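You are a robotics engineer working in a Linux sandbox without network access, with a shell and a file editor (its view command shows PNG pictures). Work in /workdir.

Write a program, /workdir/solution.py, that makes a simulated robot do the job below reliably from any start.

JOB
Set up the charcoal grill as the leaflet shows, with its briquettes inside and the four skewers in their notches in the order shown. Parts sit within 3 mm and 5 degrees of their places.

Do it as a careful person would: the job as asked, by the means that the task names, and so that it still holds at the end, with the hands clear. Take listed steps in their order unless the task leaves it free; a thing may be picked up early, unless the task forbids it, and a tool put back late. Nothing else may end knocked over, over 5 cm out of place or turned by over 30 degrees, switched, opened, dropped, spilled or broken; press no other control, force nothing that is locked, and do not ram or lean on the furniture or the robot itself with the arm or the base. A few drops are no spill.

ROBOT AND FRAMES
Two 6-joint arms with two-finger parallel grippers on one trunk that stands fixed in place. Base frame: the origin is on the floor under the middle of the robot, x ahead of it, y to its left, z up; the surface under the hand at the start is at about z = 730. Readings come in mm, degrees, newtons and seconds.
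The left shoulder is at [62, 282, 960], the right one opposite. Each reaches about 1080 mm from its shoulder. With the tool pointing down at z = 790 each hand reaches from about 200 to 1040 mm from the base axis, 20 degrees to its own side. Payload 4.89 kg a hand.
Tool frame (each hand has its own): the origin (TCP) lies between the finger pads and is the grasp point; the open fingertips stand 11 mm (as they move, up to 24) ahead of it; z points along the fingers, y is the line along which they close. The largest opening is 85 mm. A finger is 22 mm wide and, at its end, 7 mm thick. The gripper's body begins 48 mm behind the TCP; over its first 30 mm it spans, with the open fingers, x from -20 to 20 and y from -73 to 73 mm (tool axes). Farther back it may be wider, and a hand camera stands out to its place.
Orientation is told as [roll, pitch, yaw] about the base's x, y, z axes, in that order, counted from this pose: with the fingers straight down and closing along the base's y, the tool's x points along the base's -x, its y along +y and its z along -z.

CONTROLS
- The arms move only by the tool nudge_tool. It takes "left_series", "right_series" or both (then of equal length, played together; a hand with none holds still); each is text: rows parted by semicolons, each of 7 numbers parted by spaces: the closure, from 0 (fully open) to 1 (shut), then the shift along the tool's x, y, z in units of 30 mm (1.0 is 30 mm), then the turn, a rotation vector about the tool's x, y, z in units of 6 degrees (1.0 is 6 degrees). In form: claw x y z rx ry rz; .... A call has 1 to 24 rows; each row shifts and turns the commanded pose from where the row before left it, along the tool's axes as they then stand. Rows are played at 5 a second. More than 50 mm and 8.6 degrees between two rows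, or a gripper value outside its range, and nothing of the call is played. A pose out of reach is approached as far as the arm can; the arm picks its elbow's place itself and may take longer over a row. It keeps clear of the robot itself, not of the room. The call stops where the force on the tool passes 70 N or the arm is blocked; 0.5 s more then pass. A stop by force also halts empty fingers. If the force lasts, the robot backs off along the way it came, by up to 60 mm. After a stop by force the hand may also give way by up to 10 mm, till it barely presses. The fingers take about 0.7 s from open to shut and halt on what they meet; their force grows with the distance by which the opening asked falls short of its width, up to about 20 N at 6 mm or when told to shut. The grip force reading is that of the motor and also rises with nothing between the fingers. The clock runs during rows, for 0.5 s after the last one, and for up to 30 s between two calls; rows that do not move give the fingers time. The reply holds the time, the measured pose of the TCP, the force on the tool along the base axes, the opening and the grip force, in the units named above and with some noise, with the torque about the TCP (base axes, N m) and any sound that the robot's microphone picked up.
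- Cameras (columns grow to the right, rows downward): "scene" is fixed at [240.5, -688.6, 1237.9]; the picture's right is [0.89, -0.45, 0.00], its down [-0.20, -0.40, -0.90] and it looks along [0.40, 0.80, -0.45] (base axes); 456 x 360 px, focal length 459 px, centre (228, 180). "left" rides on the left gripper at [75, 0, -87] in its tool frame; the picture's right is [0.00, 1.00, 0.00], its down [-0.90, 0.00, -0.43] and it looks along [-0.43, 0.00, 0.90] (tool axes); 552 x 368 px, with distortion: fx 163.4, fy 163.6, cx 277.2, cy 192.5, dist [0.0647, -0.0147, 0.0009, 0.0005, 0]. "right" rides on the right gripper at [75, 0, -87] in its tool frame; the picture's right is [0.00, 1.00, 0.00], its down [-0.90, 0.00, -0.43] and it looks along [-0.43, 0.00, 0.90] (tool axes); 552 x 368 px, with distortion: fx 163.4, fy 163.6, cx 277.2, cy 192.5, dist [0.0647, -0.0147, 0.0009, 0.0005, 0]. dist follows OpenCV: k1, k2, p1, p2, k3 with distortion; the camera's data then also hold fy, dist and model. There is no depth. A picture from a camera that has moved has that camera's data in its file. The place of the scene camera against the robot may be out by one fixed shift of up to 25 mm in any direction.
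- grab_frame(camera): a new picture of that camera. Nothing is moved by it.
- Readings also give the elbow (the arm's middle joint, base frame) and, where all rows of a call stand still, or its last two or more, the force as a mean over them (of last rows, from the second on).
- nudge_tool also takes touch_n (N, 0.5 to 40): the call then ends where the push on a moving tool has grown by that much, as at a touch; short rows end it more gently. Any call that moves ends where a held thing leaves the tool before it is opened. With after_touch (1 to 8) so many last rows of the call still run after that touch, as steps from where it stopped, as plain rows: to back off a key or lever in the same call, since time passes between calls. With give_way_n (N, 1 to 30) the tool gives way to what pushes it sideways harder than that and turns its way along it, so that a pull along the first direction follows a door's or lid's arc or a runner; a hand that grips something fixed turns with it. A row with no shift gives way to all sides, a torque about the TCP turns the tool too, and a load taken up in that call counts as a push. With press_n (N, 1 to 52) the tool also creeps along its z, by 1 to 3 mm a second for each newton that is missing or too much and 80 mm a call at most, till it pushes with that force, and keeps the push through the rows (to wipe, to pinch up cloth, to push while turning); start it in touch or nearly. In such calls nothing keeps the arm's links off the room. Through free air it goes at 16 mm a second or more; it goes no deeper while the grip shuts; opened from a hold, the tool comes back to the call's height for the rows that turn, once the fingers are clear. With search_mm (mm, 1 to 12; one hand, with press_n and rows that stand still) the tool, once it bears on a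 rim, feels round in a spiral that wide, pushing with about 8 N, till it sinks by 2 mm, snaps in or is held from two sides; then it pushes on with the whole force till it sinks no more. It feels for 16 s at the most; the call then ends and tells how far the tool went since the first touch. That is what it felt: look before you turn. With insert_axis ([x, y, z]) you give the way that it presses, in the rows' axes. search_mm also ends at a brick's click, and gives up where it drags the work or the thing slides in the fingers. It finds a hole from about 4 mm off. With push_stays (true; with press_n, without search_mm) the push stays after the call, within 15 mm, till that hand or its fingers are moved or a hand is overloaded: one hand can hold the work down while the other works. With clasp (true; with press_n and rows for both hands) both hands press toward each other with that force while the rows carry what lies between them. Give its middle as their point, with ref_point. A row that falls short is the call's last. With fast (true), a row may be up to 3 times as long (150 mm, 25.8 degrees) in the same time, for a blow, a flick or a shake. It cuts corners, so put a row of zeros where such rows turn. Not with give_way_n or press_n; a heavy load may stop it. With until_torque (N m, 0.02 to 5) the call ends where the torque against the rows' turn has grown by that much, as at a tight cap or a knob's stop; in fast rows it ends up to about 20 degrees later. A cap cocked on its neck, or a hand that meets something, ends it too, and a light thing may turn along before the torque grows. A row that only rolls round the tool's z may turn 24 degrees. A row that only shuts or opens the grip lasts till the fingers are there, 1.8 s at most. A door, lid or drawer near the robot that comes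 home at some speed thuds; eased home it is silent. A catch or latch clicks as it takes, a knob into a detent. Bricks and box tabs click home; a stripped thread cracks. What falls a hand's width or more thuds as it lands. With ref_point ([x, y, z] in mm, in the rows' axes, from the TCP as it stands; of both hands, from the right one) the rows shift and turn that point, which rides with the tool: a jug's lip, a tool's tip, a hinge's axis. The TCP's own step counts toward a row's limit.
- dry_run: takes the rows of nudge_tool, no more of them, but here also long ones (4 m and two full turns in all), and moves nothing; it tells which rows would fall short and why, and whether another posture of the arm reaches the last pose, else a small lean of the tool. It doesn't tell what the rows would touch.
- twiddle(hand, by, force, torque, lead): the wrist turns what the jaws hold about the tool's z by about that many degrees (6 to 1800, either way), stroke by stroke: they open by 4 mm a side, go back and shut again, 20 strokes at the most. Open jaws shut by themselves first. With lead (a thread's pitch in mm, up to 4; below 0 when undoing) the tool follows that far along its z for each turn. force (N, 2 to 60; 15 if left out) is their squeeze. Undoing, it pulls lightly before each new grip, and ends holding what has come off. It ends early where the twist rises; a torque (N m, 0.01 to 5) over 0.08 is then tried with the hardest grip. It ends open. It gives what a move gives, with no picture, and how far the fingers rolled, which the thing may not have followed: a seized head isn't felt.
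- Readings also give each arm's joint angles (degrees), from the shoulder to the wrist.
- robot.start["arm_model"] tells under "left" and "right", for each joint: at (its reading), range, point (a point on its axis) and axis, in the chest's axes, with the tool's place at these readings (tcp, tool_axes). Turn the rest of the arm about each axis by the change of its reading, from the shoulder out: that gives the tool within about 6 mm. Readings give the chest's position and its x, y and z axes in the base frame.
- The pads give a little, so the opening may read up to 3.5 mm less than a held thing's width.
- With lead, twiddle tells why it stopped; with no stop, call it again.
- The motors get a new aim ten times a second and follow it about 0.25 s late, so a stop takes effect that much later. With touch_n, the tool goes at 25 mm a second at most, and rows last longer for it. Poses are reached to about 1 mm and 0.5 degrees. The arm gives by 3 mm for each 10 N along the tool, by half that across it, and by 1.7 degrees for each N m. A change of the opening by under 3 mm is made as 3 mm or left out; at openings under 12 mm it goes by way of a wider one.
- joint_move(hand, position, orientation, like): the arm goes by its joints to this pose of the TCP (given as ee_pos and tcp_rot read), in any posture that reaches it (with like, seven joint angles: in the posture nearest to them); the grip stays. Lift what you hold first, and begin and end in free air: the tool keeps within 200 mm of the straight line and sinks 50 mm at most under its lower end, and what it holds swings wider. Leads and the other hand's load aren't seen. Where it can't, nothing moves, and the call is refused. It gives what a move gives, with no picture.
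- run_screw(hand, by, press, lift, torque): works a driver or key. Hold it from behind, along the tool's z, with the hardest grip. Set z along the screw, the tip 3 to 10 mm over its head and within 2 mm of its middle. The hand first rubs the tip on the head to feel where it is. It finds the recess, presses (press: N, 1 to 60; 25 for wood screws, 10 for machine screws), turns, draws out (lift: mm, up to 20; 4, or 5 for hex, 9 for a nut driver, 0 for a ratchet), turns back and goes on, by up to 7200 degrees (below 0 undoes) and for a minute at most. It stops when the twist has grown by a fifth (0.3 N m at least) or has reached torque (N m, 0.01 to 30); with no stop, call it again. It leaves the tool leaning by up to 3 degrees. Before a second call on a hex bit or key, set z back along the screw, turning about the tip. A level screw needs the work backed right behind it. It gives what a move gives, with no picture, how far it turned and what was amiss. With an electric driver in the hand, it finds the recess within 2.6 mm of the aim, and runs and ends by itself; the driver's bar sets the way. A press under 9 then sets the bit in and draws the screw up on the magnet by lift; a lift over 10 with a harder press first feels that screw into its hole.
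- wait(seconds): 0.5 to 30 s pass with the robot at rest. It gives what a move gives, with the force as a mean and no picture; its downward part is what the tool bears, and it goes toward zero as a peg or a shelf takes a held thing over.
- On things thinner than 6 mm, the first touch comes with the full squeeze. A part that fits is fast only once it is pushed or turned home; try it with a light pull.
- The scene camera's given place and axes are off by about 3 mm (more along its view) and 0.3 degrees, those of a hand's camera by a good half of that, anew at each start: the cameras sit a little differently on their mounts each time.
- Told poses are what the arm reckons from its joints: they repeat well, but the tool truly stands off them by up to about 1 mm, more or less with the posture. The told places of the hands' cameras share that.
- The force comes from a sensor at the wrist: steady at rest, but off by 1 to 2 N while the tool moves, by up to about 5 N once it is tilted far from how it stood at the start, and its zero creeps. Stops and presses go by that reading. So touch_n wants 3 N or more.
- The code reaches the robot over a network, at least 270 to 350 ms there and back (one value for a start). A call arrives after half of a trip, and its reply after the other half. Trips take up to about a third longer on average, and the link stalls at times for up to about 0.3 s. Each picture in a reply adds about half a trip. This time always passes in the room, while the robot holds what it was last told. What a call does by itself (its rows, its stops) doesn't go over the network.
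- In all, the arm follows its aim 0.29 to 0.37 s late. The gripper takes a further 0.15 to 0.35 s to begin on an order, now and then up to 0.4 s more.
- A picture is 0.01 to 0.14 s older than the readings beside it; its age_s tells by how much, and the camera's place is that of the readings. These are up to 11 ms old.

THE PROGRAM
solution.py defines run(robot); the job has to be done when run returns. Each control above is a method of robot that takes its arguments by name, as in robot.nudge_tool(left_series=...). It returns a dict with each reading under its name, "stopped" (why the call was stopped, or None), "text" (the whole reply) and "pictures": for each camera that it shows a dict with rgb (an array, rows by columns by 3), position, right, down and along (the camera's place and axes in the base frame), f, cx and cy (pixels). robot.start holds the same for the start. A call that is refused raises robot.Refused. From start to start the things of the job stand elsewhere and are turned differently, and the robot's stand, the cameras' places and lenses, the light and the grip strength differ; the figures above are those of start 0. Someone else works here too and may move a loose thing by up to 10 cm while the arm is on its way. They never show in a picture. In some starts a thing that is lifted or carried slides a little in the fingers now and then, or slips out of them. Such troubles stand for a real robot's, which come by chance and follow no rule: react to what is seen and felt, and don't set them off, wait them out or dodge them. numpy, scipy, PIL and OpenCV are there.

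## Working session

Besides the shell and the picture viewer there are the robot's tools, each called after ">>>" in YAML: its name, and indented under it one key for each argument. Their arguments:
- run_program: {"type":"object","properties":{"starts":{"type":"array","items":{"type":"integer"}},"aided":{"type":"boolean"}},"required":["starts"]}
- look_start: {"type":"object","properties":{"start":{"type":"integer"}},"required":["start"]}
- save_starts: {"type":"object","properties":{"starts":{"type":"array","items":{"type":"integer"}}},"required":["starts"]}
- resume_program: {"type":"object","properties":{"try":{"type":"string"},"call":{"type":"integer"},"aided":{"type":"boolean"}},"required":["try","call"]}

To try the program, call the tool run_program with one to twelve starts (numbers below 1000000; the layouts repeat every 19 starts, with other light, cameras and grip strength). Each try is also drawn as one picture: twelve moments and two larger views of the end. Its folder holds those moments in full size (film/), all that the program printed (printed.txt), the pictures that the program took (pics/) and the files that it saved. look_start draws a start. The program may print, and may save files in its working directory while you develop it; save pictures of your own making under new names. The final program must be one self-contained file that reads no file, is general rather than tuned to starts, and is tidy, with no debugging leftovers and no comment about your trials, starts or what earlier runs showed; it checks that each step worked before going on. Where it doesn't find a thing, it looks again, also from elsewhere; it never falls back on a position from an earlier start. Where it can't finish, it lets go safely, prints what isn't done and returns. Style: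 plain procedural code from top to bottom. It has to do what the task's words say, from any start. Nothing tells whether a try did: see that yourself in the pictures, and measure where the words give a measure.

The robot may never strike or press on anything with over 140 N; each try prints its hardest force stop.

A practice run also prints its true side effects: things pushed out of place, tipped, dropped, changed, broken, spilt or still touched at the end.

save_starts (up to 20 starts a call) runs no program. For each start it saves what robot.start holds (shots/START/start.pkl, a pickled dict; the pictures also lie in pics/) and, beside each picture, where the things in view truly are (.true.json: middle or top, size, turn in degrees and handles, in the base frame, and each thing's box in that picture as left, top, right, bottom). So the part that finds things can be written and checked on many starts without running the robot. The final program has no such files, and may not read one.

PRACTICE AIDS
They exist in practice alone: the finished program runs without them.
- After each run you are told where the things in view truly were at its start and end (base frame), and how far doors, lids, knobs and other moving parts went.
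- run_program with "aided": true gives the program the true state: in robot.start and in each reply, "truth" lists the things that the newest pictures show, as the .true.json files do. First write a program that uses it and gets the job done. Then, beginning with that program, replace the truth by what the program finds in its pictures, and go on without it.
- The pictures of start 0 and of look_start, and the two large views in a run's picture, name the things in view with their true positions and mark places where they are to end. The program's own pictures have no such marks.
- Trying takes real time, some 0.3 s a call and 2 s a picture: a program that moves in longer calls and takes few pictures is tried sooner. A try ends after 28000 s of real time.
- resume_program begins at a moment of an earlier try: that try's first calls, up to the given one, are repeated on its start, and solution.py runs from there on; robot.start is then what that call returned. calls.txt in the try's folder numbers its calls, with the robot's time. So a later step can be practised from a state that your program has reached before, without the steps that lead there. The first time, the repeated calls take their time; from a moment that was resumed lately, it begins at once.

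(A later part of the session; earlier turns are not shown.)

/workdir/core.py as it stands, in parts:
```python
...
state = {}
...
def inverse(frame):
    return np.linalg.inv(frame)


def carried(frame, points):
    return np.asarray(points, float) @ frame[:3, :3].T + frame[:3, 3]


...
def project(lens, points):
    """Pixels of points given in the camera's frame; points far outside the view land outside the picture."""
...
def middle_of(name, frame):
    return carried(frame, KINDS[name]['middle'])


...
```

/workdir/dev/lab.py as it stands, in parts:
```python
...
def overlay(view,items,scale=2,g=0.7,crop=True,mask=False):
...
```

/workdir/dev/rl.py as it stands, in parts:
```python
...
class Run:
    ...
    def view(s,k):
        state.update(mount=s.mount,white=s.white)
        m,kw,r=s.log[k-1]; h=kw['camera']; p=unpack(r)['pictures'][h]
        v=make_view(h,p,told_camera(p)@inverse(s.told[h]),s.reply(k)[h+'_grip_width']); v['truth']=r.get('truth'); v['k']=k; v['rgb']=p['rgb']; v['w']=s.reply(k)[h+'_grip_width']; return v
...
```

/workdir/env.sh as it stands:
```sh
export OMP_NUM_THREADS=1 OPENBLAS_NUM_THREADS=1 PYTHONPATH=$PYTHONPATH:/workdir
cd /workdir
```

>>> run_program:
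  starts: [300,301,302,303,304,305,306,307,308,309,310,311]
  aided: true

```text
start 300: the program ran to its end; ended at 17 s after 11 calls; force stops 0; side effects: none; picture: runs/018_start300/film.png
truly, at the start (base frame, mm): grill base middle [586.0, 317.0, 781.0], turned -87.0 degrees; ash pan middle [545.0, 554.0, 739.0], turned -77.0 degrees; fire grate middle [697.0, 542.0, 740.0], turned -102.0 degrees; charcoal briquette middle [801.0, 496.0, 742.0], turned 86.0 degrees; charcoal briquette middle [725.0, 724.0, 742.0], turned 133.0 degrees; charcoal briquette middle [868.0, 538.0, 742.0], turned -12.0 degrees; charcoal briquette middle [594.0, 719.0, 742.0], turned -61.0 degrees; charcoal briquette middle [900.0, 700.0, 742.0], turned 167.0 degrees; long clay wall middle [761.0, 287.0, 773.0], turned -94.0 degrees; short clay wall middle [725.0, 350.0, 773.0], turned -94.0 degrees; long clay wall middle [801.0, 284.0, 773.0], turned -94.0 degrees; short clay wall middle [717.0, 230.0, 773.0], turned -94.0 degrees; notched rail middle [846.0, -5.0, 739.0], turned 168.0 degrees; notched rail middle [869.0, 176.0, 739.0], turned 93.0 degrees; tomato skewer middle [573.0, 23.0, 758.0], turned -93.0 degrees; shallot skewer middle [580.0, 147.0, 758.0], turned -93.0 degrees
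truly, at the end (base frame, mm): grill base middle [586.0, 317.0, 781.0], turned -87.0 degrees; ash pan middle [545.0, 554.0, 739.0], turned -77.0 degrees; fire grate middle [697.0, 542.0, 740.0], turned -102.0 degrees; charcoal briquette middle [801.0, 496.0, 742.0], turned 86.0 degrees; charcoal briquette middle [725.0, 724.0, 742.0], turned 133.0 degrees; charcoal briquette middle [868.0, 538.0, 742.0], turned -12.0 degrees; charcoal briquette middle [594.0, 719.0, 742.0], turned -61.0 degrees; charcoal briquette middle [900.0, 700.0, 742.0], turned 167.0 degrees; long clay wall middle [761.0, 287.0, 773.0], turned -94.0 degrees; short clay wall middle [725.0, 350.0, 773.0], turned -94.0 degrees; long clay wall middle [801.0, 284.0, 773.0], turned -94.0 degrees; short clay wall middle [717.0, 230.0, 773.0], turned -94.0 degrees; notched rail middle [846.0, -5.0, 739.0], turned 168.0 degrees; notched rail middle [869.0, 176.0, 739.0], turned 93.0 degrees; tomato skewer middle [573.0, 23.0, 758.0], turned -93.0 degrees; shallot skewer middle [580.0, 147.0, 758.0], turned -93.0 degrees
Not done: the right arm finds no free way

start 301: the program ran to its end; ended at 1133 s after 520 calls; force stops 0; side effects: none; picture: runs/018_start301/film.png
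truly, at the start (base frame, mm): grill base middle [669.0, 100.0, 781.0], turned -89.0 degrees; ash pan middle [610.0, 322.0, 739.0], turned 103.0 degrees; fire grate middle [741.0, 364.0, 740.0], turned -88.0 degrees; charcoal briquette middle [827.0, 403.0, 742.0], turned -47.0 degrees; charcoal briquette middle [897.0, 318.0, 742.0], turned -173.0 degrees; charcoal briquette middle [624.0, 495.0, 742.0], turned 134.0 degrees; charcoal briquette middle [929.0, 504.0, 742.0], turned 91.0 degrees; charcoal briquette middle [829.0, 481.0, 742.0], turned -78.0 degrees; long clay wall middle [831.0, 95.0, 773.0], turned -94.0 degrees; short clay wall middle [795.0, 158.0, 773.0], turned -94.0 degrees; long clay wall middle [871.0, 93.0, 773.0], turned -94.0 degrees; short clay wall middle [787.0, 38.0, 773.0], turned -94.0 degrees; notched rail middle [777.0, -193.0, 739.0], turned -89.0 degrees; notched rail middle [958.0, -158.0, 739.0], turned -74.0 degrees; tomato skewer middle [641.0, -227.0, 758.0], turned -73.0 degrees; shallot skewer middle [604.0, -108.0, 758.0], turned -73.0 degrees
truly, at the end (base frame, mm): grill base middle [669.0, 100.0, 781.0], turned -89.0 degrees; ash pan middle [670.0, 99.0, 759.0], turned 91.0 degrees; fire grate middle [670.0, 99.0, 772.0], turned -89.0 degrees; charcoal briquette middle [669.0, 68.0, 784.0], turned -89.0 degrees; charcoal briquette middle [670.0, 36.0, 784.0], turned 91.0 degrees; charcoal briquette middle [669.0, 100.0, 784.0], turned 91.0 degrees; charcoal briquette middle [669.0, 132.0, 784.0], turned 91.0 degrees; charcoal briquette middle [669.0, 163.0, 784.0], turned -89.0 degrees; long clay wall middle [719.0, 101.0, 785.0], turned -89.0 degrees; short clay wall middle [667.0, 200.0, 785.0], turned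 -179.0 degrees; long clay wall middle [619.0, 99.0, 785.0], turned -89.0 degrees; short clay wall middle [672.0, -1.0, 785.0], turned -179.0 degrees; notched rail middle [719.0, 100.0, 829.0], turned -89.0 degrees; notched rail middle [619.0, 100.0, 829.0], turned -89.0 degrees; tomato skewer middle [667.0, 166.0, 829.0], turned -91.0 degrees; shallot skewer middle [670.0, 122.0, 829.0], turned -89.0 degrees

start 302: the program ran to its end; ended at 1202 s after 546 calls; force stops 0; side effects: none; picture: runs/018_start302/film.png
truly, at the start (base frame, mm): grill base middle [670.0, 107.0, 781.0], turned -89.0 degrees; ash pan middle [597.0, 405.0, 739.0], turned 75.0 degrees; fire grate middle [803.0, 499.0, 740.0], turned 151.0 degrees; charcoal briquette middle [710.0, 341.0, 742.0], turned -71.0 degrees; charcoal briquette middle [817.0, 326.0, 742.0], turned -126.0 degrees; charcoal briquette middle [700.0, 265.0, 742.0], turned -108.0 degrees; charcoal briquette middle [886.0, 350.0, 742.0], turned -174.0 degrees; charcoal briquette middle [916.0, 168.0, 742.0], turned -176.0 degrees; long clay wall middle [825.0, 110.0, 773.0], turned -90.0 degrees; short clay wall middle [785.0, 170.0, 773.0], turned -90.0 degrees; long clay wall middle [865.0, 110.0, 773.0], turned -90.0 degrees; short clay wall middle [785.0, 50.0, 773.0], turned -90.0 degrees; notched rail middle [785.0, -145.0, 739.0], turned -90.0 degrees; notched rail middle [852.0, -174.0, 739.0], turned -84.0 degrees; tomato skewer middle [671.0, -193.0, 758.0], turned -92.0 degrees; shallot skewer middle [675.0, -69.0, 758.0], turned -92.0 degrees
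truly, at the end (base frame, mm): grill base middle [670.0, 107.0, 781.0], turned -89.0 degrees; ash pan middle [669.0, 107.0, 759.0], turned 92.0 degrees; fire grate middle [670.0, 107.0, 772.0], turned 92.0 degrees; charcoal briquette middle [668.0, 138.0, 784.0], turned -88.0 degrees; charcoal briquette middle [669.0, 107.0, 784.0], turned -89.0 degrees; charcoal briquette middle [668.0, 170.0, 784.0], turned -89.0 degrees; charcoal briquette middle [671.0, 75.0, 784.0], turned 91.0 degrees; charcoal briquette middle [671.0, 44.0, 784.0], turned 91.0 degrees; long clay wall middle [720.0, 108.0, 785.0], turned -88.0 degrees; short clay wall middle [671.0, 7.0, 785.0], turned -179.0 degrees; long clay wall middle [620.0, 106.0, 785.0], turned -89.0 degrees; short clay wall middle [666.0, 208.0, 785.0], turned 1.0 degrees; notched rail middle [720.0, 109.0, 829.0], turned -88.0 degrees; notched rail middle [620.0, 106.0, 829.0], turned -88.0 degrees; tomato skewer middle [668.0, 174.0, 829.0], turned -89.0 degrees; shallot skewer middle [670.0, 129.0, 829.0], turned -88.0 degrees

start 303: the program ran to its end; ended at 18 s after 11 calls; force stops 0; side effects: none; picture: runs/018_start303/film.png
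truly, at the start (base frame, mm): grill base middle [655.0, 216.0, 781.0], turned -77.0 degrees; ash pan middle [605.0, 445.0, 739.0], turned -90.0 degrees; fire grate middle [773.0, 473.0, 740.0], turned -115.0 degrees; charcoal briquette middle [515.0, 401.0, 742.0], turned 95.0 degrees; charcoal briquette middle [893.0, 452.0, 742.0], turned 47.0 degrees; charcoal briquette middle [536.0, 584.0, 742.0], turned -27.0 degrees; charcoal briquette middle [608.0, 607.0, 742.0], turned -67.0 degrees; charcoal briquette middle [820.0, 642.0, 742.0], turned -146.0 degrees; long clay wall middle [859.0, 199.0, 773.0], turned -100.0 degrees; short clay wall middle [831.0, 266.0, 773.0], turned -100.0 degrees; long clay wall middle [899.0, 192.0, 773.0], turned -100.0 degrees; short clay wall middle [809.0, 147.0, 773.0], turned -100.0 degrees; notched rail middle [768.0, -55.0, 739.0], turned -85.0 degrees; notched rail middle [880.0, -86.0, 739.0], turned -103.0 degrees; tomato skewer middle [596.0, -116.0, 758.0], turned -96.0 degrees; shallot skewer middle [609.0, 7.0, 758.0], turned -96.0 degrees
truly, at the end (base frame, mm): grill base middle [655.0, 216.0, 781.0], turned -77.0 degrees; ash pan middle [605.0, 445.0, 739.0], turned -90.0 degrees; fire grate middle [773.0, 473.0, 740.0], turned -115.0 degrees; charcoal briquette middle [515.0, 401.0, 742.0], turned 95.0 degrees; charcoal briquette middle [893.0, 452.0, 742.0], turned 47.0 degrees; charcoal briquette middle [536.0, 584.0, 742.0], turned -27.0 degrees; charcoal briquette middle [608.0, 607.0, 742.0], turned -67.0 degrees; long clay wall middle [859.0, 199.0, 773.0], turned -100.0 degrees; short clay wall middle [831.0, 266.0, 773.0], turned -100.0 degrees; long clay wall middle [899.0, 192.0, 773.0],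 turned -100.0 degrees; short clay wall middle [809.0, 147.0, 773.0], turned -100.0 degrees; notched rail middle [768.0, -55.0, 739.0], turned -85.0 degrees; notched rail middle [880.0, -86.0, 739.0], turned -103.0 degrees; tomato skewer middle [596.0, -116.0, 758.0], turned -96.0 degrees; shallot skewer middle [609.0, 7.0, 758.0], turned -96.0 degrees; garlic skewer middle [590.0, -179.0, 758.0], turned -96.0 degrees
Not done: the right arm finds no free way

start 304: the program ran to its end; ended at 1800 s after 685 calls; force stops 1, the hardest at 72 N; side effects: none; picture: runs/018_start304/film.png
truly, at the start (base frame, mm): grill base middle [573.0, 102.0, 781.0], turned -92.0 degrees; ash pan middle [435.0, 304.0, 739.0], turned 95.0 degrees; fire grate middle [583.0, 450.0, 740.0], turned 67.0 degrees; charcoal briquette middle [647.0, -148.0, 742.0], turned 74.0 degrees; charcoal briquette middle [755.0, 392.0, 742.0], turned 50.0 degrees; charcoal briquette middle [861.0, 439.0, 742.0], turned 138.0 degrees; charcoal briquette middle [791.0, 266.0, 742.0], turned 122.0 degrees; charcoal briquette middle [548.0, 268.0, 742.0], turned -115.0 degrees; long clay wall middle [725.0, 110.0, 773.0], turned -90.0 degrees; short clay wall middle [685.0, 170.0, 773.0], turned -90.0 degrees; long clay wall middle [765.0, 110.0, 773.0], turned -90.0 degrees; short clay wall middle [685.0, 50.0, 773.0], turned -90.0 degrees; notched rail middle [823.0, -93.0, 739.0], turned -97.0 degrees; notched rail middle [748.0, -230.0, 739.0], turned -94.0 degrees; tomato skewer middle [510.0, -230.0, 758.0], turned -77.0 degrees; shallot skewer middle [483.0, -109.0, 758.0], turned -77.0 degrees
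truly, at the end (base frame, mm): grill base middle [573.0, 102.0, 781.0], turned -92.0 degrees; ash pan middle [574.0, 102.0, 759.0], turned 88.0 degrees; fire grate middle [575.0, 101.0, 772.0], turned 87.0 degrees; charcoal briquette middle [573.0, 37.0, 784.0], turned 88.0 degrees; charcoal briquette middle [571.0, 133.0, 791.0], turned 87.0 degrees; charcoal briquette middle [576.0, 101.0, 784.0], turned 87.0 degrees; charcoal briquette middle [573.0, 69.0, 784.0], turned 87.0 degrees; charcoal briquette middle [572.0, 164.0, 790.0], turned -93.0 degrees; long clay wall middle [523.0, 103.0, 785.0], turned -92.0 degrees; short clay wall middle [706.0, 170.0, 773.0], turned -90.0 degrees; long clay wall middle [778.0, 110.0, 773.0], turned -90.0 degrees; short clay wall middle [643.0, 122.0, 760.0], turned -3.0 degrees; notched rail middle [545.0, 129.0, 798.0], turned -95.0 degrees; notched rail middle [589.0, 369.0, 739.0], turned 45.0 degrees; tomato skewer middle [510.0, -230.0, 758.0], turned -77.0 degrees; shallot skewer middle [483.0, -109.0, 758.0], turned -77.0 degrees
TROUBLE the short wall cannot be reached
TROUBLE the short wall cannot be reached
TROUBLE the long wall cannot be reached
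TROUBLE the rail cannot be reached
TROUBLE the rail cannot be reached
TROUBLE the tomato cannot be reached

start 305: the program ran to its end; ended at 1518 s after 661 calls; force stops 0; side effects: none; picture: runs/018_start305/film.png
truly, at the start (base frame, mm): grill base middle [524.0, 126.0, 781.0], turned -94.0 degrees; ash pan middle [388.0, 311.0, 739.0], turned -88.0 degrees; fire grate middle [524.0, 391.0, 740.0], turned -116.0 degrees; charcoal briquette middle [679.0, 447.0, 742.0], turned -2.0 degrees; charcoal briquette middle [842.0, 513.0, 742.0], turned 119.0 degrees; charcoal briquette middle [689.0, 334.0, 742.0], turned 142.0 degrees; charcoal briquette middle [721.0, 261.0, 742.0], turned 90.0 degrees; charcoal briquette middle [783.0, 151.0, 742.0], turned 114.0 degrees; long clay wall middle [675.0, 110.0, 773.0], turned -90.0 degrees; short clay wall middle [635.0, 170.0, 773.0], turned -90.0 degrees; long clay wall middle [715.0, 110.0, 773.0], turned -90.0 degrees; short clay wall middle [635.0, 50.0, 773.0], turned -90.0 degrees; notched rail middle [634.0, -149.0, 739.0], turned -91.0 degrees; notched rail middle [689.0, -178.0, 739.0], turned -82.0 degrees; tomato skewer middle [495.0, -229.0, 758.0], turned -75.0 degrees; shallot skewer middle [463.0, -109.0, 758.0], turned -75.0 degrees
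truly, at the end (base frame, mm): grill base middle [524.0, 126.0, 781.0], turned -94.0 degrees; ash pan middle [524.0, 126.0, 759.0], turned -94.0 degrees; fire grate middle [524.0, 127.0, 772.0], turned -94.0 degrees; charcoal briquette middle [523.0, 126.0, 784.0], turned -94.0 degrees; charcoal briquette middle [525.0, 157.0, 784.0], turned 86.0 degrees; charcoal briquette middle [520.0, 64.0, 784.0], turned 86.0 degrees; charcoal briquette middle [525.0, 189.0, 784.0], turned 87.0 degrees; charcoal briquette middle [522.0, 97.0, 784.0], turned 86.0 degrees; long clay wall middle [474.0, 130.0, 785.0], turned -94.0 degrees; short clay wall middle [586.0, 155.0, 766.0], turned 4.0 degrees; long clay wall middle [674.0, 370.0, 765.0], turned -90.0 degrees; short clay wall middle [530.0, 227.0, 785.0], turned -4.0 degrees; notched rail middle [574.0, 123.0, 829.0], turned -94.0 degrees; notched rail middle [474.0, 130.0, 829.0], turned -94.0 degrees; tomato skewer middle [528.0, 192.0, 829.0], turned -94.0 degrees; shallot skewer middle [526.0, 149.0, 829.0], turned -94.0 degrees
TROUBLE the short wall cannot be reached
TROUBLE the long wall would not go in

start 306: the program ran to its end; ended at 975 s after 445 calls; force stops 0; side effects: none; picture: runs/018_start306/film.png
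truly, at the start (base frame, mm): grill base middle [563.0, 195.0, 781.0], turned -85.0 degrees; ash pan middle [477.0, 429.0, 739.0], turned -124.0 degrees; fire grate middle [617.0, 527.0, 740.0], turned -95.0 degrees; charcoal briquette middle [438.0, 274.0, 742.0], turned 33.0 degrees; charcoal briquette middle [880.0, 508.0, 742.0], turned -155.0 degrees; charcoal briquette middle [614.0, 388.0, 742.0], turned 42.0 degrees; charcoal briquette middle [820.0, 490.0, 742.0], turned 16.0 degrees; charcoal briquette middle [723.0, 477.0, 742.0], turned 67.0 degrees; long clay wall middle [752.0, 239.0, 773.0], turned -72.0 degrees; short clay wall middle [696.0, 284.0, 773.0], turned -72.0 degrees; long clay wall middle [791.0, 251.0, 773.0], turned -72.0 degrees; short clay wall middle [732.0, 169.0, 773.0], turned -72.0 degrees; notched rail middle [699.0, -111.0, 739.0], turned -79.0 degrees; notched rail middle [854.0, -139.0, 739.0], turned 88.0 degrees; tomato skewer middle [540.0, -151.0, 758.0], turned -64.0 degrees; shallot skewer middle [486.0, -40.0, 758.0], turned -64.0 degrees
truly, at the end (base frame, mm): grill base middle [563.0, 195.0, 781.0], turned -85.0 degrees; ash pan middle [563.0, 194.0, 759.0], turned -85.0 degrees; fire grate middle [564.0, 194.0, 772.0], turned -85.0 degrees; charcoal briquette middle [559.0, 256.0, 784.0], turned 95.0 degrees; charcoal briquette middle [566.0, 164.0, 784.0], turned 95.0 degrees; charcoal briquette middle [561.0, 226.0, 784.0], turned 95.0 degrees; charcoal briquette middle [569.0, 133.0, 784.0], turned -85.0 degrees; charcoal briquette middle [563.0, 195.0, 784.0], turned 95.0 degrees; long clay wall middle [614.0, 199.0, 785.0], turned -85.0 degrees; short clay wall middle [554.0, 295.0, 785.0], turned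 5.0 degrees; long clay wall middle [514.0, 190.0, 785.0], turned -85.0 degrees; short clay wall middle [572.0, 95.0, 785.0], turned 5.0 degrees; notched rail middle [514.0, 190.0, 829.0], turned -85.0 degrees; notched rail middle [854.0, -139.0, 739.0], turned 88.0 degrees; tomato skewer middle [558.0, 261.0, 826.0], turned -87.0 degrees; shallot skewer middle [562.0, 216.0, 826.0], turned -87.0 degrees
TROUBLE the right arm finds no free way

start 307: the program ran to its end; ended at 19 s after 11 calls; force stops 0; side effects: none; picture: runs/018_start307/film.png
truly, at the start (base frame, mm): grill base middle [659.0, 151.0, 781.0], turned 82.0 degrees; ash pan middle [596.0, 406.0, 739.0], turned 90.0 degrees; fire grate middle [715.0, 389.0, 740.0], turned -98.0 degrees; charcoal briquette middle [843.0, 529.0, 742.0], turned 136.0 degrees; charcoal briquette middle [832.0, 382.0, 742.0], turned 102.0 degrees; charcoal briquette middle [956.0, 196.0, 742.0], turned -168.0 degrees; charcoal briquette middle [933.0, 395.0, 742.0], turned -100.0 degrees; charcoal briquette middle [991.0, 540.0, 742.0], turned -41.0 degrees; long clay wall middle [847.0, 200.0, 773.0], turned -93.0 degrees; short clay wall middle [810.0, 262.0, 773.0], turned -93.0 degrees; long clay wall middle [887.0, 198.0, 773.0], turned -93.0 degrees; short clay wall middle [804.0, 142.0, 773.0], turned -93.0 degrees; notched rail middle [819.0, -123.0, 739.0], turned -103.0 degrees; notched rail middle [974.0, -144.0, 739.0], turned -79.0 degrees; tomato skewer middle [664.0, -140.0, 758.0], turned -91.0 degrees; shallot skewer middle [666.0, -16.0, 758.0], turned -91.0 degrees
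truly, at the end (base frame, mm): grill base middle [659.0, 151.0, 781.0], turned 82.0 degrees; ash pan middle [596.0, 406.0, 739.0], turned 90.0 degrees; fire grate middle [715.0, 389.0, 740.0], turned -98.0 degrees; charcoal briquette middle [843.0, 529.0, 742.0], turned 136.0 degrees; charcoal briquette middle [832.0, 382.0, 742.0], turned 102.0 degrees; charcoal briquette middle [956.0, 196.0, 742.0], turned -168.0 degrees; charcoal briquette middle [933.0, 395.0, 742.0], turned -100.0 degrees; charcoal briquette middle [991.0, 540.0, 742.0], turned -41.0 degrees; long clay wall middle [847.0, 200.0, 773.0], turned -93.0 degrees; short clay wall middle [810.0, 262.0, 773.0], turned -93.0 degrees; long clay wall middle [887.0, 198.0, 773.0], turned -93.0 degrees; short clay wall middle [804.0, 142.0, 773.0], turned -93.0 degrees; notched rail middle [819.0, -123.0, 739.0], turned -103.0 degrees; notched rail middle [974.0, -144.0, 739.0], turned -79.0 degrees; tomato skewer middle [664.0, -140.0, 758.0], turned -91.0 degrees; shallot skewer middle [666.0, -16.0, 758.0], turned -91.0 degrees
Not done: the right arm finds no free way

start 308: the program ran to its end; ended at 1271 s after 563 calls; force stops 1, the hardest at 70 N; side effects: none; picture: runs/018_start308/film.png
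truly, at the start (base frame, mm): grill base middle [519.0, 124.0, 781.0], turned 23.0 degrees; ash pan middle [443.0, 396.0, 739.0], turned 93.0 degrees; fire grate middle [560.0, 349.0, 740.0], turned -103.0 degrees; charcoal briquette middle [795.0, 372.0, 742.0], turned 172.0 degrees; charcoal briquette middle [723.0, 359.0, 742.0], turned -22.0 degrees; charcoal briquette middle [696.0, 467.0, 742.0], turned 100.0 degrees; charcoal briquette middle [737.0, 274.0, 742.0], turned -106.0 degrees; charcoal briquette middle [649.0, 541.0, 742.0], turned -174.0 degrees; long clay wall middle [764.0, 96.0, 773.0], turned -92.0 degrees; short clay wall middle [726.0, 158.0, 773.0], turned -92.0 degrees; long clay wall middle [804.0, 95.0, 773.0], turned -92.0 degrees; short clay wall middle [722.0, 38.0, 773.0], turned -92.0 degrees; notched rail middle [685.0, -146.0, 739.0], turned -83.0 degrees; notched rail middle [836.0, -169.0, 739.0], turned -109.0 degrees; tomato skewer middle [553.0, -157.0, 758.0], turned -89.0 degrees; shallot skewer middle [550.0, -33.0, 758.0], turned -89.0 degrees
truly, at the end (base frame, mm): grill base middle [519.0, 124.0, 781.0], turned 23.0 degrees; ash pan middle [519.0, 123.0, 759.0], turned 23.0 degrees; fire grate middle [520.0, 124.0, 772.0], turned -157.0 degrees; charcoal briquette middle [548.0, 136.0, 784.0], turned -157.0 degrees; charcoal briquette middle [576.0, 148.0, 784.0], turned 24.0 degrees; charcoal briquette middle [490.0, 112.0, 784.0], turned 24.0 degrees; charcoal briquette middle [462.0, 100.0, 784.0], turned -157.0 degrees; charcoal briquette middle [519.0, 124.0, 784.0], turned -157.0 degrees; long clay wall middle [539.0, 78.0, 785.0], turned -157.0 degrees; short clay wall middle [611.0, 164.0, 785.0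], turned -67.0 degrees; long clay wall middle [499.0, 170.0, 785.0], turned -157.0 degrees; short clay wall middle [427.0, 85.0, 785.0], turned -67.0 degrees; notched rail middle [539.0, 78.0, 829.0], turned -157.0 degrees; notched rail middle [836.0, -169.0, 739.0], turned -109.0 degrees; tomato skewer middle [579.0, 151.0, 826.0], turned -155.0 degrees; shallot skewer middle [539.0, 133.0, 826.0], turned -155.0 degrees
TROUBLE the right arm was stopped on its way

start 309: the program ran to its end; ended at 4583 s after 1595 calls; force stops 0; side effects: none; picture: runs/018_start309/film.png
truly, at the start (base frame, mm): grill base middle [625.0, 128.0, 781.0], turned -93.0 degrees; ash pan middle [512.0, 478.0, 739.0], turned 106.0 degrees; fire grate middle [665.0, 366.0, 740.0], turned -90.0 degrees; charcoal briquette middle [499.0, 263.0, 742.0], turned -137.0 degrees; charcoal briquette middle [846.0, 513.0, 742.0], turned -12.0 degrees; charcoal briquette middle [764.0, 464.0, 742.0], turned 161.0 degrees; charcoal briquette middle [652.0, 539.0, 742.0], turned 109.0 degrees; charcoal briquette middle [837.0, 364.0, 742.0], turned -33.0 degrees; long clay wall middle [803.0, 200.0, 773.0], turned -82.0 degrees; short clay wall middle [756.0, 254.0, 773.0], turned -82.0 degrees; long clay wall middle [843.0, 205.0, 773.0], turned -82.0 degrees; short clay wall middle [772.0, 135.0, 773.0], turned -82.0 degrees; notched rail middle [878.0, -145.0, 739.0], turned 98.0 degrees; notched rail middle [741.0, -131.0, 739.0], turned 128.0 degrees; tomato skewer middle [528.0, -182.0, 758.0], turned -95.0 degrees; shallot skewer middle [539.0, -58.0, 758.0], turned -95.0 degrees
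truly, at the end (base frame, mm): grill base middle [625.0, 128.0, 781.0], turned -93.0 degrees; ash pan middle [626.0, 128.0, 759.0], turned 87.0 degrees; fire grate middle [626.0, 127.0, 772.0], turned -93.0 degrees; charcoal briquette middle [631.0, 191.0, 784.0], turned -93.0 degrees; charcoal briquette middle [884.0, 504.0, 742.0], turned 167.0 degrees; charcoal briquette middle [590.0, 367.0, 742.0], turned 135.0 degrees; charcoal briquette middle [622.0, 98.0, 784.0], turned 87.0 degrees; charcoal briquette middle [622.0, 65.0, 784.0], turned -93.0 degrees; long clay wall middle [660.0, 277.0, 821.0], turned -90.0 degrees; short clay wall middle [610.0, 185.0, 804.0], turned -104.0 degrees; long clay wall middle [843.0, 205.0, 773.0], turned -82.0 degrees; short clay wall middle [513.0, 249.0, 765.0], turned -90.0 degrees; notched rail middle [878.0, -145.0, 739.0], turned 98.0 degrees; notched rail middle [741.0, -131.0, 739.0], turned 128.0 degrees; tomato skewer middle [528.0, -182.0, 758.0], turned -95.0 degrees; shallot skewer middle [539.0, -58.0, 758.0], turned -95.0 degrees
TROUBLE the briquette would not go in
TROUBLE the briquette would not go in
TROUBLE the briquette cannot be reached
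TROUBLE the short wall would not go in
solution.py:1422: UserWarning: Gimbal lock detected. Setting third angle to zero since it is not possible to uniquely determine all angles.
  if after: after(r, *a, **k)
TROUBLE the short wall would not go in
TROUBLE the long wall would not go in

start 310: the program ran to its end; ended at 1093 s after 478 calls; force stops 0; side effects: gr chillis broken; picture: runs/018_start310/film.png
truly, at the start (base frame, mm): grill base middle [683.0, 177.0, 781.0], turned -90.0 degrees; ash pan middle [556.0, 410.0, 739.0], turned -85.0 degrees; fire grate middle [663.0, 407.0, 740.0], turned -96.0 degrees; charcoal briquette middle [576.0, 90.0, 742.0], turned 158.0 degrees; charcoal briquette middle [541.0, 264.0, 742.0], turned -171.0 degrees; charcoal briquette middle [876.0, 471.0, 742.0], turned -110.0 degrees; charcoal briquette middle [649.0, 578.0, 742.0], turned -52.0 degrees; charcoal briquette middle [754.0, 543.0, 742.0], turned 0.0 degrees; long clay wall middle [861.0, 171.0, 773.0], turned -70.0 degrees; short clay wall middle [803.0, 213.0, 773.0], turned -70.0 degrees; long clay wall middle [898.0, 185.0, 773.0], turned -70.0 degrees; short clay wall middle [844.0, 101.0, 773.0], turned -70.0 degrees; notched rail middle [775.0, -87.0, 739.0], turned -88.0 degrees; notched rail middle [870.0, -144.0, 739.0], turned 63.0 degrees; tomato skewer middle [624.0, -176.0, 758.0], turned -79.0 degrees; shallot skewer middle [600.0, -54.0, 758.0], turned -79.0 degrees
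truly, at the end (base frame, mm): grill base middle [683.0, 177.0, 781.0], turned -90.0 degrees; ash pan middle [684.0, 176.0, 759.0], turned -90.0 degrees; fire grate middle [683.0, 176.0, 772.0], turned -90.0 degrees; charcoal briquette middle [682.0, 115.0, 784.0], turned 90.0 degrees; charcoal briquette middle [683.0, 239.0, 784.0], turned -90.0 degrees; charcoal briquette middle [683.0, 208.0, 784.0], turned -90.0 degrees; charcoal briquette middle [682.0, 146.0, 784.0], turned -90.0 degrees; charcoal briquette middle [683.0, 178.0, 784.0], turned -90.0 degrees; long clay wall middle [733.0, 177.0, 785.0], turned -90.0 degrees; short clay wall middle [682.0, 277.0, 785.0], turned -1.0 degrees; long clay wall middle [633.0, 177.0, 785.0], turned -90.0 degrees; short clay wall middle [681.0, 77.0, 785.0], turned -1.0 degrees; notched rail middle [732.0, 177.0, 829.0], turned -90.0 degrees; notched rail middle [870.0, -144.0, 739.0], turned 63.0 degrees; tomato skewer middle [682.0, 243.0, 826.0], turned -88.0 degrees; shallot skewer middle [682.0, 199.0, 826.0], turned -89.0 degrees
TROUBLE the right arm was stopped on its way

start 311: the program ran to its end; ended at 1193 s after 552 calls; force stops 0; side effects: gr chillis broken; picture: runs/018_start311/film.png
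truly, at the start (base frame, mm): grill base middle [573.0, 115.0, 781.0], turned -121.0 degrees; ash pan middle [547.0, 395.0, 739.0], turned 82.0 degrees; fire grate middle [666.0, 347.0, 740.0], turned -90.0 degrees; charcoal briquette middle [824.0, 368.0, 742.0], turned 60.0 degrees; charcoal briquette middle [827.0, 471.0, 742.0], turned -98.0 degrees; charcoal briquette middle [864.0, 266.0, 742.0], turned -33.0 degrees; charcoal briquette middle [783.0, 541.0, 742.0], turned 126.0 degrees; charcoal briquette middle [709.0, 509.0, 742.0], turned 29.0 degrees; long clay wall middle [821.0, 95.0, 773.0], turned -93.0 degrees; short clay wall middle [784.0, 157.0, 773.0], turned -93.0 degrees; long clay wall middle [861.0, 93.0, 773.0], turned -93.0 degrees; short clay wall middle [778.0, 37.0, 773.0], turned -93.0 degrees; notched rail middle [731.0, -125.0, 739.0], turned -90.0 degrees; notched rail middle [819.0, -161.0, 739.0], turned 110.0 degrees; tomato skewer middle [602.0, -232.0, 758.0], turned -98.0 degrees; shallot skewer middle [619.0, -110.0, 758.0], turned -98.0 degrees
truly, at the end (base frame, mm): grill base middle [573.0, 115.0, 781.0], turned -121.0 degrees; ash pan middle [573.0, 115.0, 759.0], turned 59.0 degrees; fire grate middle [573.0, 116.0, 772.0], turned -121.0 degrees; charcoal briquette middle [605.0, 168.0, 784.0], turned 58.0 degrees; charcoal briquette middle [590.0, 142.0, 784.0], turned -121.0 degrees; charcoal briquette middle [541.0, 62.0, 784.0], turned -121.0 degrees; charcoal briquette middle [573.0, 116.0, 784.0], turned 59.0 degrees; charcoal briquette middle [557.0, 88.0, 784.0], turned 59.0 degrees; long clay wall middle [615.0, 88.0, 785.0], turned -121.0 degrees; short clay wall middle [625.0, 201.0, 785.0], turned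 -31.0 degrees; long clay wall middle [531.0, 141.0, 785.0], turned -121.0 degrees; short clay wall middle [520.0, 29.0, 785.0], turned -31.0 degrees; notched rail middle [616.0, 89.0, 829.0], turned -121.0 degrees; notched rail middle [530.0, 140.0, 829.0], turned -121.0 degrees; tomato skewer middle [607.0, 171.0, 829.0], turned -119.0 degrees; shallot skewer middle [584.0, 133.0, 829.0], turned -119.0 degrees
```

```bash
cd /workdir && for s in 300 307; do tail -3 runs/018_start$s/log.txt | cut -c1-150; done; for s in 306 308 310; do echo == $s; grep -B7 "TROUBLE" runs/018_start$s/log.txt | grep -v "fit " | cut -c1-260; grep "table" runs/018_start$s/log.txt | cut -c1-50; grep "leaflet" runs/018_start$s/log.txt; done; for s in 301 302 305 306 308 310 311; do grep "HELD pepper" runs/018_start$s/log.txt | sed 's/nominal.*//' | head -2; done
```

```text
[9 13s]  look right [709.9 8. 919.8 -0.1 0. -0. ] vs aim [-0.1 0. -0.2 -0.1 0. -0. ]
[11 16s]  look right [845.3 7.9 919.5 0.1 -14.9 -0. ] vs aim [0.2 -0.1 -0.5 0. 0.1 -0. ]
[11 16s] real time 21 cpu 1
[9 15s]  look right [810.3 -142.1 919.3 0. -0. 0. ] vs aim [0.3 -0.1 -0.7 0. -0. 0. ]
[11 18s]  look right [944.6 -142.2 920.6 0.2 -14.9 -0.1] vs aim [-0.3 -0.2 0.7 0.2 0.1 -0.1]
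[11 18s] real time 25 cpu 1
== 306
[353 784s]    call left {'touch_n': 5} [513.8, 189.4, 853.0] F [-0.8, 0.4, -0.9] w 4.1 TOUCH 15 
[353 787s]  let go at [-1.1 49.9 91.8 0.1 0.1 179.7] F [-0.8, 0.4, -0.9]
[356 793s]  insert -> in
[357 793s]  look left [513.9 190.6 882.4 0.1 0.2 -85.3] vs aim [-1.1 0.3 -0.3 -0.1 0.1 0.1]
[357 793s]   judge1 rail d [0.5 0.6 0.8 1. 0. -0.2] 0.78 0.97 ERR [-0.8 -0.1 0.6] -0.3 tilt 0/1.1 
[357 793s] ==== plan rail [853.9 -140. 730. 0. 0. 87.9] right across 3.8 tilts 0 0 to [0. -50. 0.] 3.9
[358 800s] !! TROUBLE the right arm finds no free way
[4 5s] table [380. 1094. -320. 648.] [0.7 2.1 -0.7
[30 55s] find leaflet foot [891.3 146.9 730.5 -0.2 0. 1.1]
== 308
[470 1073s]  let go at [-1.3 -50.5 92.1 -0.1 0.3 179.8] F [0.1, 0.2, -2.0]
[472 1078s]  insert -> in
[473 1078s]  look left [538.7 79. 882.8 0.1 -0.5 -156.5] vs aim [-0.7 -0.6 -0.6 -0.1 -0.3 0.4]
[473 1078s]   judge1 rail d [0.3 0.1 0.7 -0.1 0.3 0.2] 0.85 0.99 ERR [-0.2 -0.5 1. ] 0.5 tilt 0/0.2 
[473 1078s] ==== plan rail [834.8 -168.8 730.4 0. -0.1 71.8] right across 3.8 tilts 0 0 to [0. 50. 0.] 4.1
[476 1088s]    call right {} [835.1, -167.4, 1048.9] F [-5.3, -0.7, -8.1] w 22.0 stopped in row 21 (right hand): the force on the tool passed its limit at 70 N (the readings are from after the stop); the commanded pose is now the measured one ['stops so far: 1
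[476 1093s] !! TROUBLE the right arm was stopped on its way
[4 4s] table [380. 1094. -370. 598.] [0.9 1.3 1.4 
[30 56s] find leaflet foot [863.4 179.1 731.4 -0.5 -0. -1. ]
== 310
[385 895s]  let go at [-0.3 -50.3 91.8 0.3 -0. 179.9] F [1.6, -0.1, -1.4]
[388 901s]  insert -> in
[389 901s]  look left [732.1 176.9 882.2 0.5 0.6 -90.4] vs aim [-0.4 -0.1 -0.6 0.1 0.3 0. ]
[389 901s]   judge1 rail d [-0.2 0.3 1.6 0.7 -0.2 -0.1] 0.80 0.99 ERR [0.4 0.5 1.3] -0.5 tilt 0/0.8 
[389 901s] ==== plan rail [871.1 -144.5 730.2 0. -0.1 63.4] right across 3.8 tilts 0 0 to [0. 50. -0.] 3.7
[391 913s] !! FELL SHORT
[391 913s] !! TROUBLE the right arm was stopped on its way
[4 5s] table [480. 1194. -314. 654.] [1.7 -1. -3.1
[30 61s] find leaflet foot [974.6 145.9 730.6 -0. -0. 0.1]
[507 1105s]   HELD pepper True d [0.1 -0. 0.1 0. -0.1 -0.2] w 9.2 F 40.2 
[509 1109s]   HELD pepper True d [0.1 -0.4 0. 0. -0. -0.2] w 9.2 F 40.2 
[533 1174s]   HELD pepper True d [0.1 -0.1 0.2 0. 0. 0.3] w 9.9 F 38.7 
[535 1177s]   HELD pepper True d [-0.3 -0.2 0. 0. -0. 0.4] w 9.9 F 39.2 
[648 1489s]   HELD pepper True d [0.2 0. 0. -0. -0. 0.2] w 32.1 F 15.2 
[650 1493s]   HELD pepper True d [0. -0. -0.1 0. -0. 0.2] w 32.1 F 15.8 
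[432 946s]   HELD pepper False d [-0.4 -0.1 1.4 0. 0.5 0.1] w 11.1 F 32.0 
[434 950s]   HELD pepper True d [0.4 -0.1 0.1 0. 0.1 0.1] w 11.1 F 31.6 
[550 1241s]   HELD pepper True d [0.4 -0.1 0.2 0. 0. 0.2] w 32.5 F 11.7 
[552 1246s]   HELD pepper True d [-0.4 -0.1 -0.2 0. -0. 0.3] w 32.5 F 11.2 
[465 1063s]   HELD pepper True d [-0.1 0.1 0. -0. -0. -0.1] w 9.3 F 43.0 
[467 1067s]   HELD pepper True d [0.2 -0.2 0.1 0. 0. 0.3] w 9.3 F 43.1 
[511 1105s]   HELD pepper True d [0.4 -0. 0.2 0. -0. -0.1] w 10.5 F 35.0 
[534 1158s]   HELD pepper True d [-0.1 0. 0. -0. -0.1 0.4] w 10.0 F 35.2 
```

```bash
cd /workdir && for s in 301 302 304 305 306 308 309 310 311; do echo == $s; grep -E "INJECT|DROPPED|left the tool|STOCK ->|TROUBLE" runs/018_start$s/log.txt | grep -v "call" | sed 's/ [0-9]*s\]/]/; s/!! //' | cut -c1-125 | awk 'NR<=14'; done
```

```text
== 301
[30] INJECT on ('short wall', 'long wall')
[161] STOCK -> briquette [789.7 400.6 730. -0.6 -4.7 -80.5] ERR [1.3 -0.5 -0.4] 0.5 tilt 0/4.7
[247] DROPPED short wall row 1 [786.6, 38.4, 908.8]
[258] STOCK -> short wall [786.1 40.7 737.4 -0. 0.7 -93.7] ERR [-0.2 -0.9 -0.7] 0.3 tilt 0/0.7
[289] DROPPED short wall row 1 [793.3, 156.2, 826.2]
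[300] STOCK -> short wall [792.2 156.5 736.9 -1.3 -0.4 -94.3] ERR [1.3 -0.8 -1.1] -0.3 tilt 0/1.4
[333] DROPPED long wall row 0 [774.5, 96.8, 926.8]
[344] STOCK -> long wall [830.2 94.1 737.8 -0.1 0.2 -94.2] ERR [2.1 -0.6 -0.2] -0.2 tilt 0/0.2
== 302
[30] INJECT on ('short wall', 'long wall')
[191] DROPPED short wall row 2 [784.5, 48.7, 830.9]
[202] STOCK -> short wall [783.8 49.3 737.6 -0.1 0.1 -89.5] ERR [0.7 -1.2 -0.4] 0.5 tilt 0/0.1
[236] DROPPED short wall row 0 [773.7, 153.8, 926.9]
[247] STOCK -> short wall [785.4 170.6 744.9 17.2 0.7 -90.1] ERR [-0.3 -0.3 5.7] -0.1 tilt 15/17.2
[314] DROPPED long wall row 2 [720.4, 107.2, 927.6]
[325] STOCK -> long wall [807. 110.9 747.3 0.5 -0.2 -90.2] ERR [-0. -0.3 -0.6] -0.2 tilt 0/0.5
[362] DROPPED long wall row 5 [619.4, 105.2, 894.5]
[373] STOCK -> long wall [618.4 111.3 795.7 -9. 15.3 -88.5] ERR [3.2 5.1 -0.3] -0.5 tilt 15/17.7
[391] STOCK -> long wall [618.1 113.3 796.3 -1.7 15.5 -88.6] ERR [1.3 -0.6 -0.7] 0.4 tilt 16/15.6
== 304
[30] INJECT on ('short wall', 'long wall')
[248] STOCK -> briquette [858.7 438.3 730.5 -0.1 -2.6 -41.5] ERR [0.5 -0.1 0.2] 0.5 tilt 0/2.6
[281] DROPPED short wall row 16 [580.7, 201.8, 926.6]
[292] STOCK -> short wall [660.2 132.9 752.2 -49.3 -17.4 90.7] ERR [6.3 -4.9 5.7] 88.7 tilt 92/51.6
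[292] TROUBLE the short wall cannot be reached
[305] STOCK -> short wall [684.8 169.4 738.2 -13.8 0. -89.9] ERR [0.6 1.3 -0.5] 0.1 tilt 15/13.8
[305] TROUBLE the short wall cannot be reached
[317] DROPPED long wall row 1 [642.9, 106.9, 926.6]
[328] STOCK -> long wall [742.7 108. 741. 14.6 -1. -90.3] ERR [1.3 9. -0.5] -0.3 tilt 0/14.7
[459] STOCK -> base [556.8 110.1 789.1 20.8 4.4 88.5] ERR [7. 18.4 53.9] 0.5 tilt 0/21.2
[491] STOCK -> base [573. 100.6 852.7 43.2 -0.6 83.8] ERR [-0.7 49.1 103.9] -4.2 tilt 0/43.2
[524] STOCK -> base [652.6 96.2 949.8 -3.3 -7. -0.9] ERR [99.6 -13.7 208.9] -88.9 tilt 0/7.7
[524] TROUBLE the long wall cannot be reached
[551] STOCK -> base [863.9 162.6 948. 13.7 15.6 28.6] ERR [229. -27.1 302.6] -59.4 tilt 0/20.7
== 305
[30] INJECT on ('short wall', 'long wall')
[109] STOCK -> briquette [796.6 177.4 729.8 0.9 -7.5 -60.8] ERR [0.6 0.5 -0.7] 0.2 tilt 0/7.6
[221] DROPPED short wall row 6 [579.7, 200.1, 927.3]
[232] STOCK -> short wall [586. 119.9 762.4 -83. 48.6 5.1] ERR [0.7 0.5 -0.3] 1.1 tilt 94/85.4
[232] TROUBLE the short wall cannot be reached
[264] DROPPED long wall row 2 [675.0, 108.8, 923.7]
[275] STOCK -> long wall [677.4 110.4 737.5 1.8 0.3 -89.7] ERR [0.8 1.2 -0.5] 0.3 tilt 0/1.8
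[309] DROPPED long wall row 3 [685.5, 292.9, 924.4]
[320] STOCK -> long wall [705.2 180.4 746.6 0.7 0.4 -89. ] ERR [0.9 0.7 -1.4] -0.0 tilt 0/0.8
[530] TROUBLE the long wall would not go in
== 306
[30] INJECT on ('short wall', 'long wall')
[257] DROPPED long wall row 0 [513.3, 189.9, 914.1]
[268] STOCK -> long wall [512.7 199. 798.2 -1.3 17. -85.1] ERR [0.6 0.4 -1.2] -0.1 tilt 17/17.1
[302] DROPPED long wall row 1 [708.2, 232.9, 927.2]
[313] STOCK -> long wall [791.4 250.2 737.5 1.1 0.3 -71.1] ERR [-0.8 0.1 -0.5] -0.1 tilt 0/1.2
[358] TROUBLE the right arm finds no free way
== 308
[30] INJECT on ('short wall', 'long wall')
[159] STOCK -> briquette [696.3 467.1 730.3 0.7 -0.6 -79.9] ERR [-0.2 0.2 0. ] 0.1 tilt 0/0.9
[232] DROPPED short wall row 6 [612.9, 159.3, 895.0]
[243] STOCK -> short wall [610.5 167.4 809.2 1.4 16.2 -67.2] ERR [-0.1 0.5 0.8] -0.2 tilt 16/16.3
[327] DROPPED short wall row 4 [430.2, 80.2, 894.8]
[338] STOCK -> short wall [424.8 92.5 809.1 -0.4 22. -67.2] ERR [-0.6 0.3 0.4] -0.2 tilt 22/22.1
[413] DROPPED long wall row 5 [499.2, 169.4, 894.9]
[425] STOCK -> long wall [508.2 172.8 796.8 0.3 15.8 -156.9] ERR [-0.5 -0. 0.3] 0.1 tilt 15/15.8
[476] TROUBLE the right arm was stopped on its way
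== 309
[30] INJECT on ('pan', 'grate', 'briquette')
[39] DROPPED pan row 2 [512.5, 475.3, 870.0]
[49] STOCK -> pan [514.2 477.8 728.3 -0.7 -0.1 -74.7] ERR [0.2 0.3 -1.7] 0.3 tilt 0/0.7
[88] DROPPED grate row 5 [664.5, 366.1, 881.0]
[98] STOCK -> grate [663.4 367.2 729.5 0.7 0.1 -87.5] ERR [0.8 0.3 -0.5] -0.5 tilt 0/0.7
[128] DROPPED briquette row 2 [498.6, 263.8, 872.7]
[139] STOCK -> briquette [499.1 263.6 729.7 -0.4 -6.2 39.1] ERR [-0.1 -0.1 -0.7] 0.1 tilt 0/6.2
[172] DROPPED briquette row 17 [836.4, 363.5, 807.4]
[183] STOCK -> briquette [834.1 364.6 730.2 0.1 1.4 -35.8] ERR [0.7 -0.3 -0.1] 0.2 tilt 0/1.4
[245] DROPPED briquette row 9 [626.8, 170.6, 889.2]
[257] STOCK -> briquette [660.5 324.2 730. 0.5 3.6 177.8] ERR [0.2 0.6 -0.3] -0.2 tilt 180/3.6
[295] STOCK -> base [620. 120.3 773.5 8. 1.6 90.8] ERR [-7.5 4. 43.2] 3.8 tilt 0/8.1
[324] STOCK -> base [627.1 134.7 810.6 -2.6 3.5 86.1] ERR [5. -3. 81.5] -0.9 tilt 0/4.4
[354] STOCK -> base [608. 87.6 846.8 -2. -11.6 86.8] 
== 310
[30] INJECT on ('short wall', 'long wall')
[42] STOCK -> pan [564.6 465.9 730.1 1.8 -0.5 -85.2] ERR [0.1 0.4 -0. ] -0.2 tilt 0/1.9
[218] DROPPED short wall row 4 [802.2, 212.0, 923.4]
[229] STOCK -> short wall [802.2 216.6 737.5 0.9 -0. -68.6] ERR [0.8 0.4 -0.5] 0.4 tilt 0/0.9
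[265] DROPPED short wall row 1 [686.0, 76.8, 907.8]
[276] STOCK -> short wall [673.5 75.2 809.4 -1.1 22.4 -0.2] ERR [-0.1 -1.1 -0.3] -0.2 tilt 23/22.4
[312] DROPPED long wall row 1 [861.7, 169.7, 826.5]
[323] STOCK -> long wall [855.7 166.6 738.9 -4.4 -0.9 -69.6] ERR [1.8 -3.8 0.5] -0.6 tilt 0/4.5
[391] TROUBLE the right arm was stopped on its way
== 311
[30] INJECT on ('rail', 'tomato', 'shallot', 'garlic', 'pepper')
[119] STOCK -> briquette [787.4 334.7 730.9 0.5 -3. 59. ] ERR [0.2 -0.1 0.5] -0.0 tilt 0/3.0
[349] DROPPED rail row 2 [730.4, -123.5, 880.3]
[355] STOCK -> rail [731.2 -125.9 733.7 10. 0.5 -90.4] ERR [0.9 -0.7 3.7] -0.4 tilt 0/10.0
[396] STOCK -> rail [748.8 -222.6 731.6 -0.6 0.3 -55.4] ERR [1.8 -0.2 1.6] -0.4 tilt 0/0.7
[426] DROPPED tomato row 1 [602.8, -233.1, 875.1]
[437] STOCK -> tomato [602.5 -232.8 758.9 1.1 -1.3 -7.9] ERR [0.6 -0.7 0.9] 0.1 tilt 23/1.7
[512] DROPPED pepper row 2 [564.9, -21.1, 885.9]
[523] STOCK -> pepper [596.3 -111. 763.2 -5.2 -6.4 -15.6] 
```

```bash
cd /workdir && . ./env.sh && cat > dev/stock.py <<'E'
from dev.rl import *
def cases(run):
    r=Run(run); S=r.d['states']
    for i,s in enumerate(S):
        if s['tag']=='stock':
            e=next((x for x in S[i+1:] if x['tag']=='stocked'),None)
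            if e: yield r,s,e
def load(r,s,e):
    V=[r.view(k) for k in r.looks if s['k']<k<=e['k']]
    state.update(pickle.loads(s['state'])); return state['things'][s['index']],V,pickle.loads(e['state'])['things']
def find_case(run,k):
    return next(c for c in cases(run) if c[2]['k']==k)
def show(V,name,f,scale=2,n=4):
    out=[]
    for v in V[:n]:
        im=overlay(v,[(name,f)],scale,crop=False); c=(project(v['lens'],carried(inverse(v['camera']),middle_of(name,f)))*scale).astype(int)
        im=cv2.copyMakeBorder(im,200,200,200,200,0); c=np.clip(c,0,[552*scale,368*scale]); out.append(im[c[1]+50:c[1]+350,c[0]:c[0]+400])
    return out
if __name__=='__main__':
    rows=[]
    for a in sys.argv[1:]:
        run,k=a.split(':'); r,s,e=find_case(run,int(k)); t,V,after=load(r,s,e); o=show(V,t['name'],after[s['index']]['pose']); o+=[o[0]*0]*(4-len(o)); rows.append(np.hstack(o))
    cv2.imwrite('tmp/m.png',np.vstack(rows))
E
python dev/stock.py 018_start304:292 018_start305:232 018_start302:373 018_start305:320
```

```text
(no output)
```

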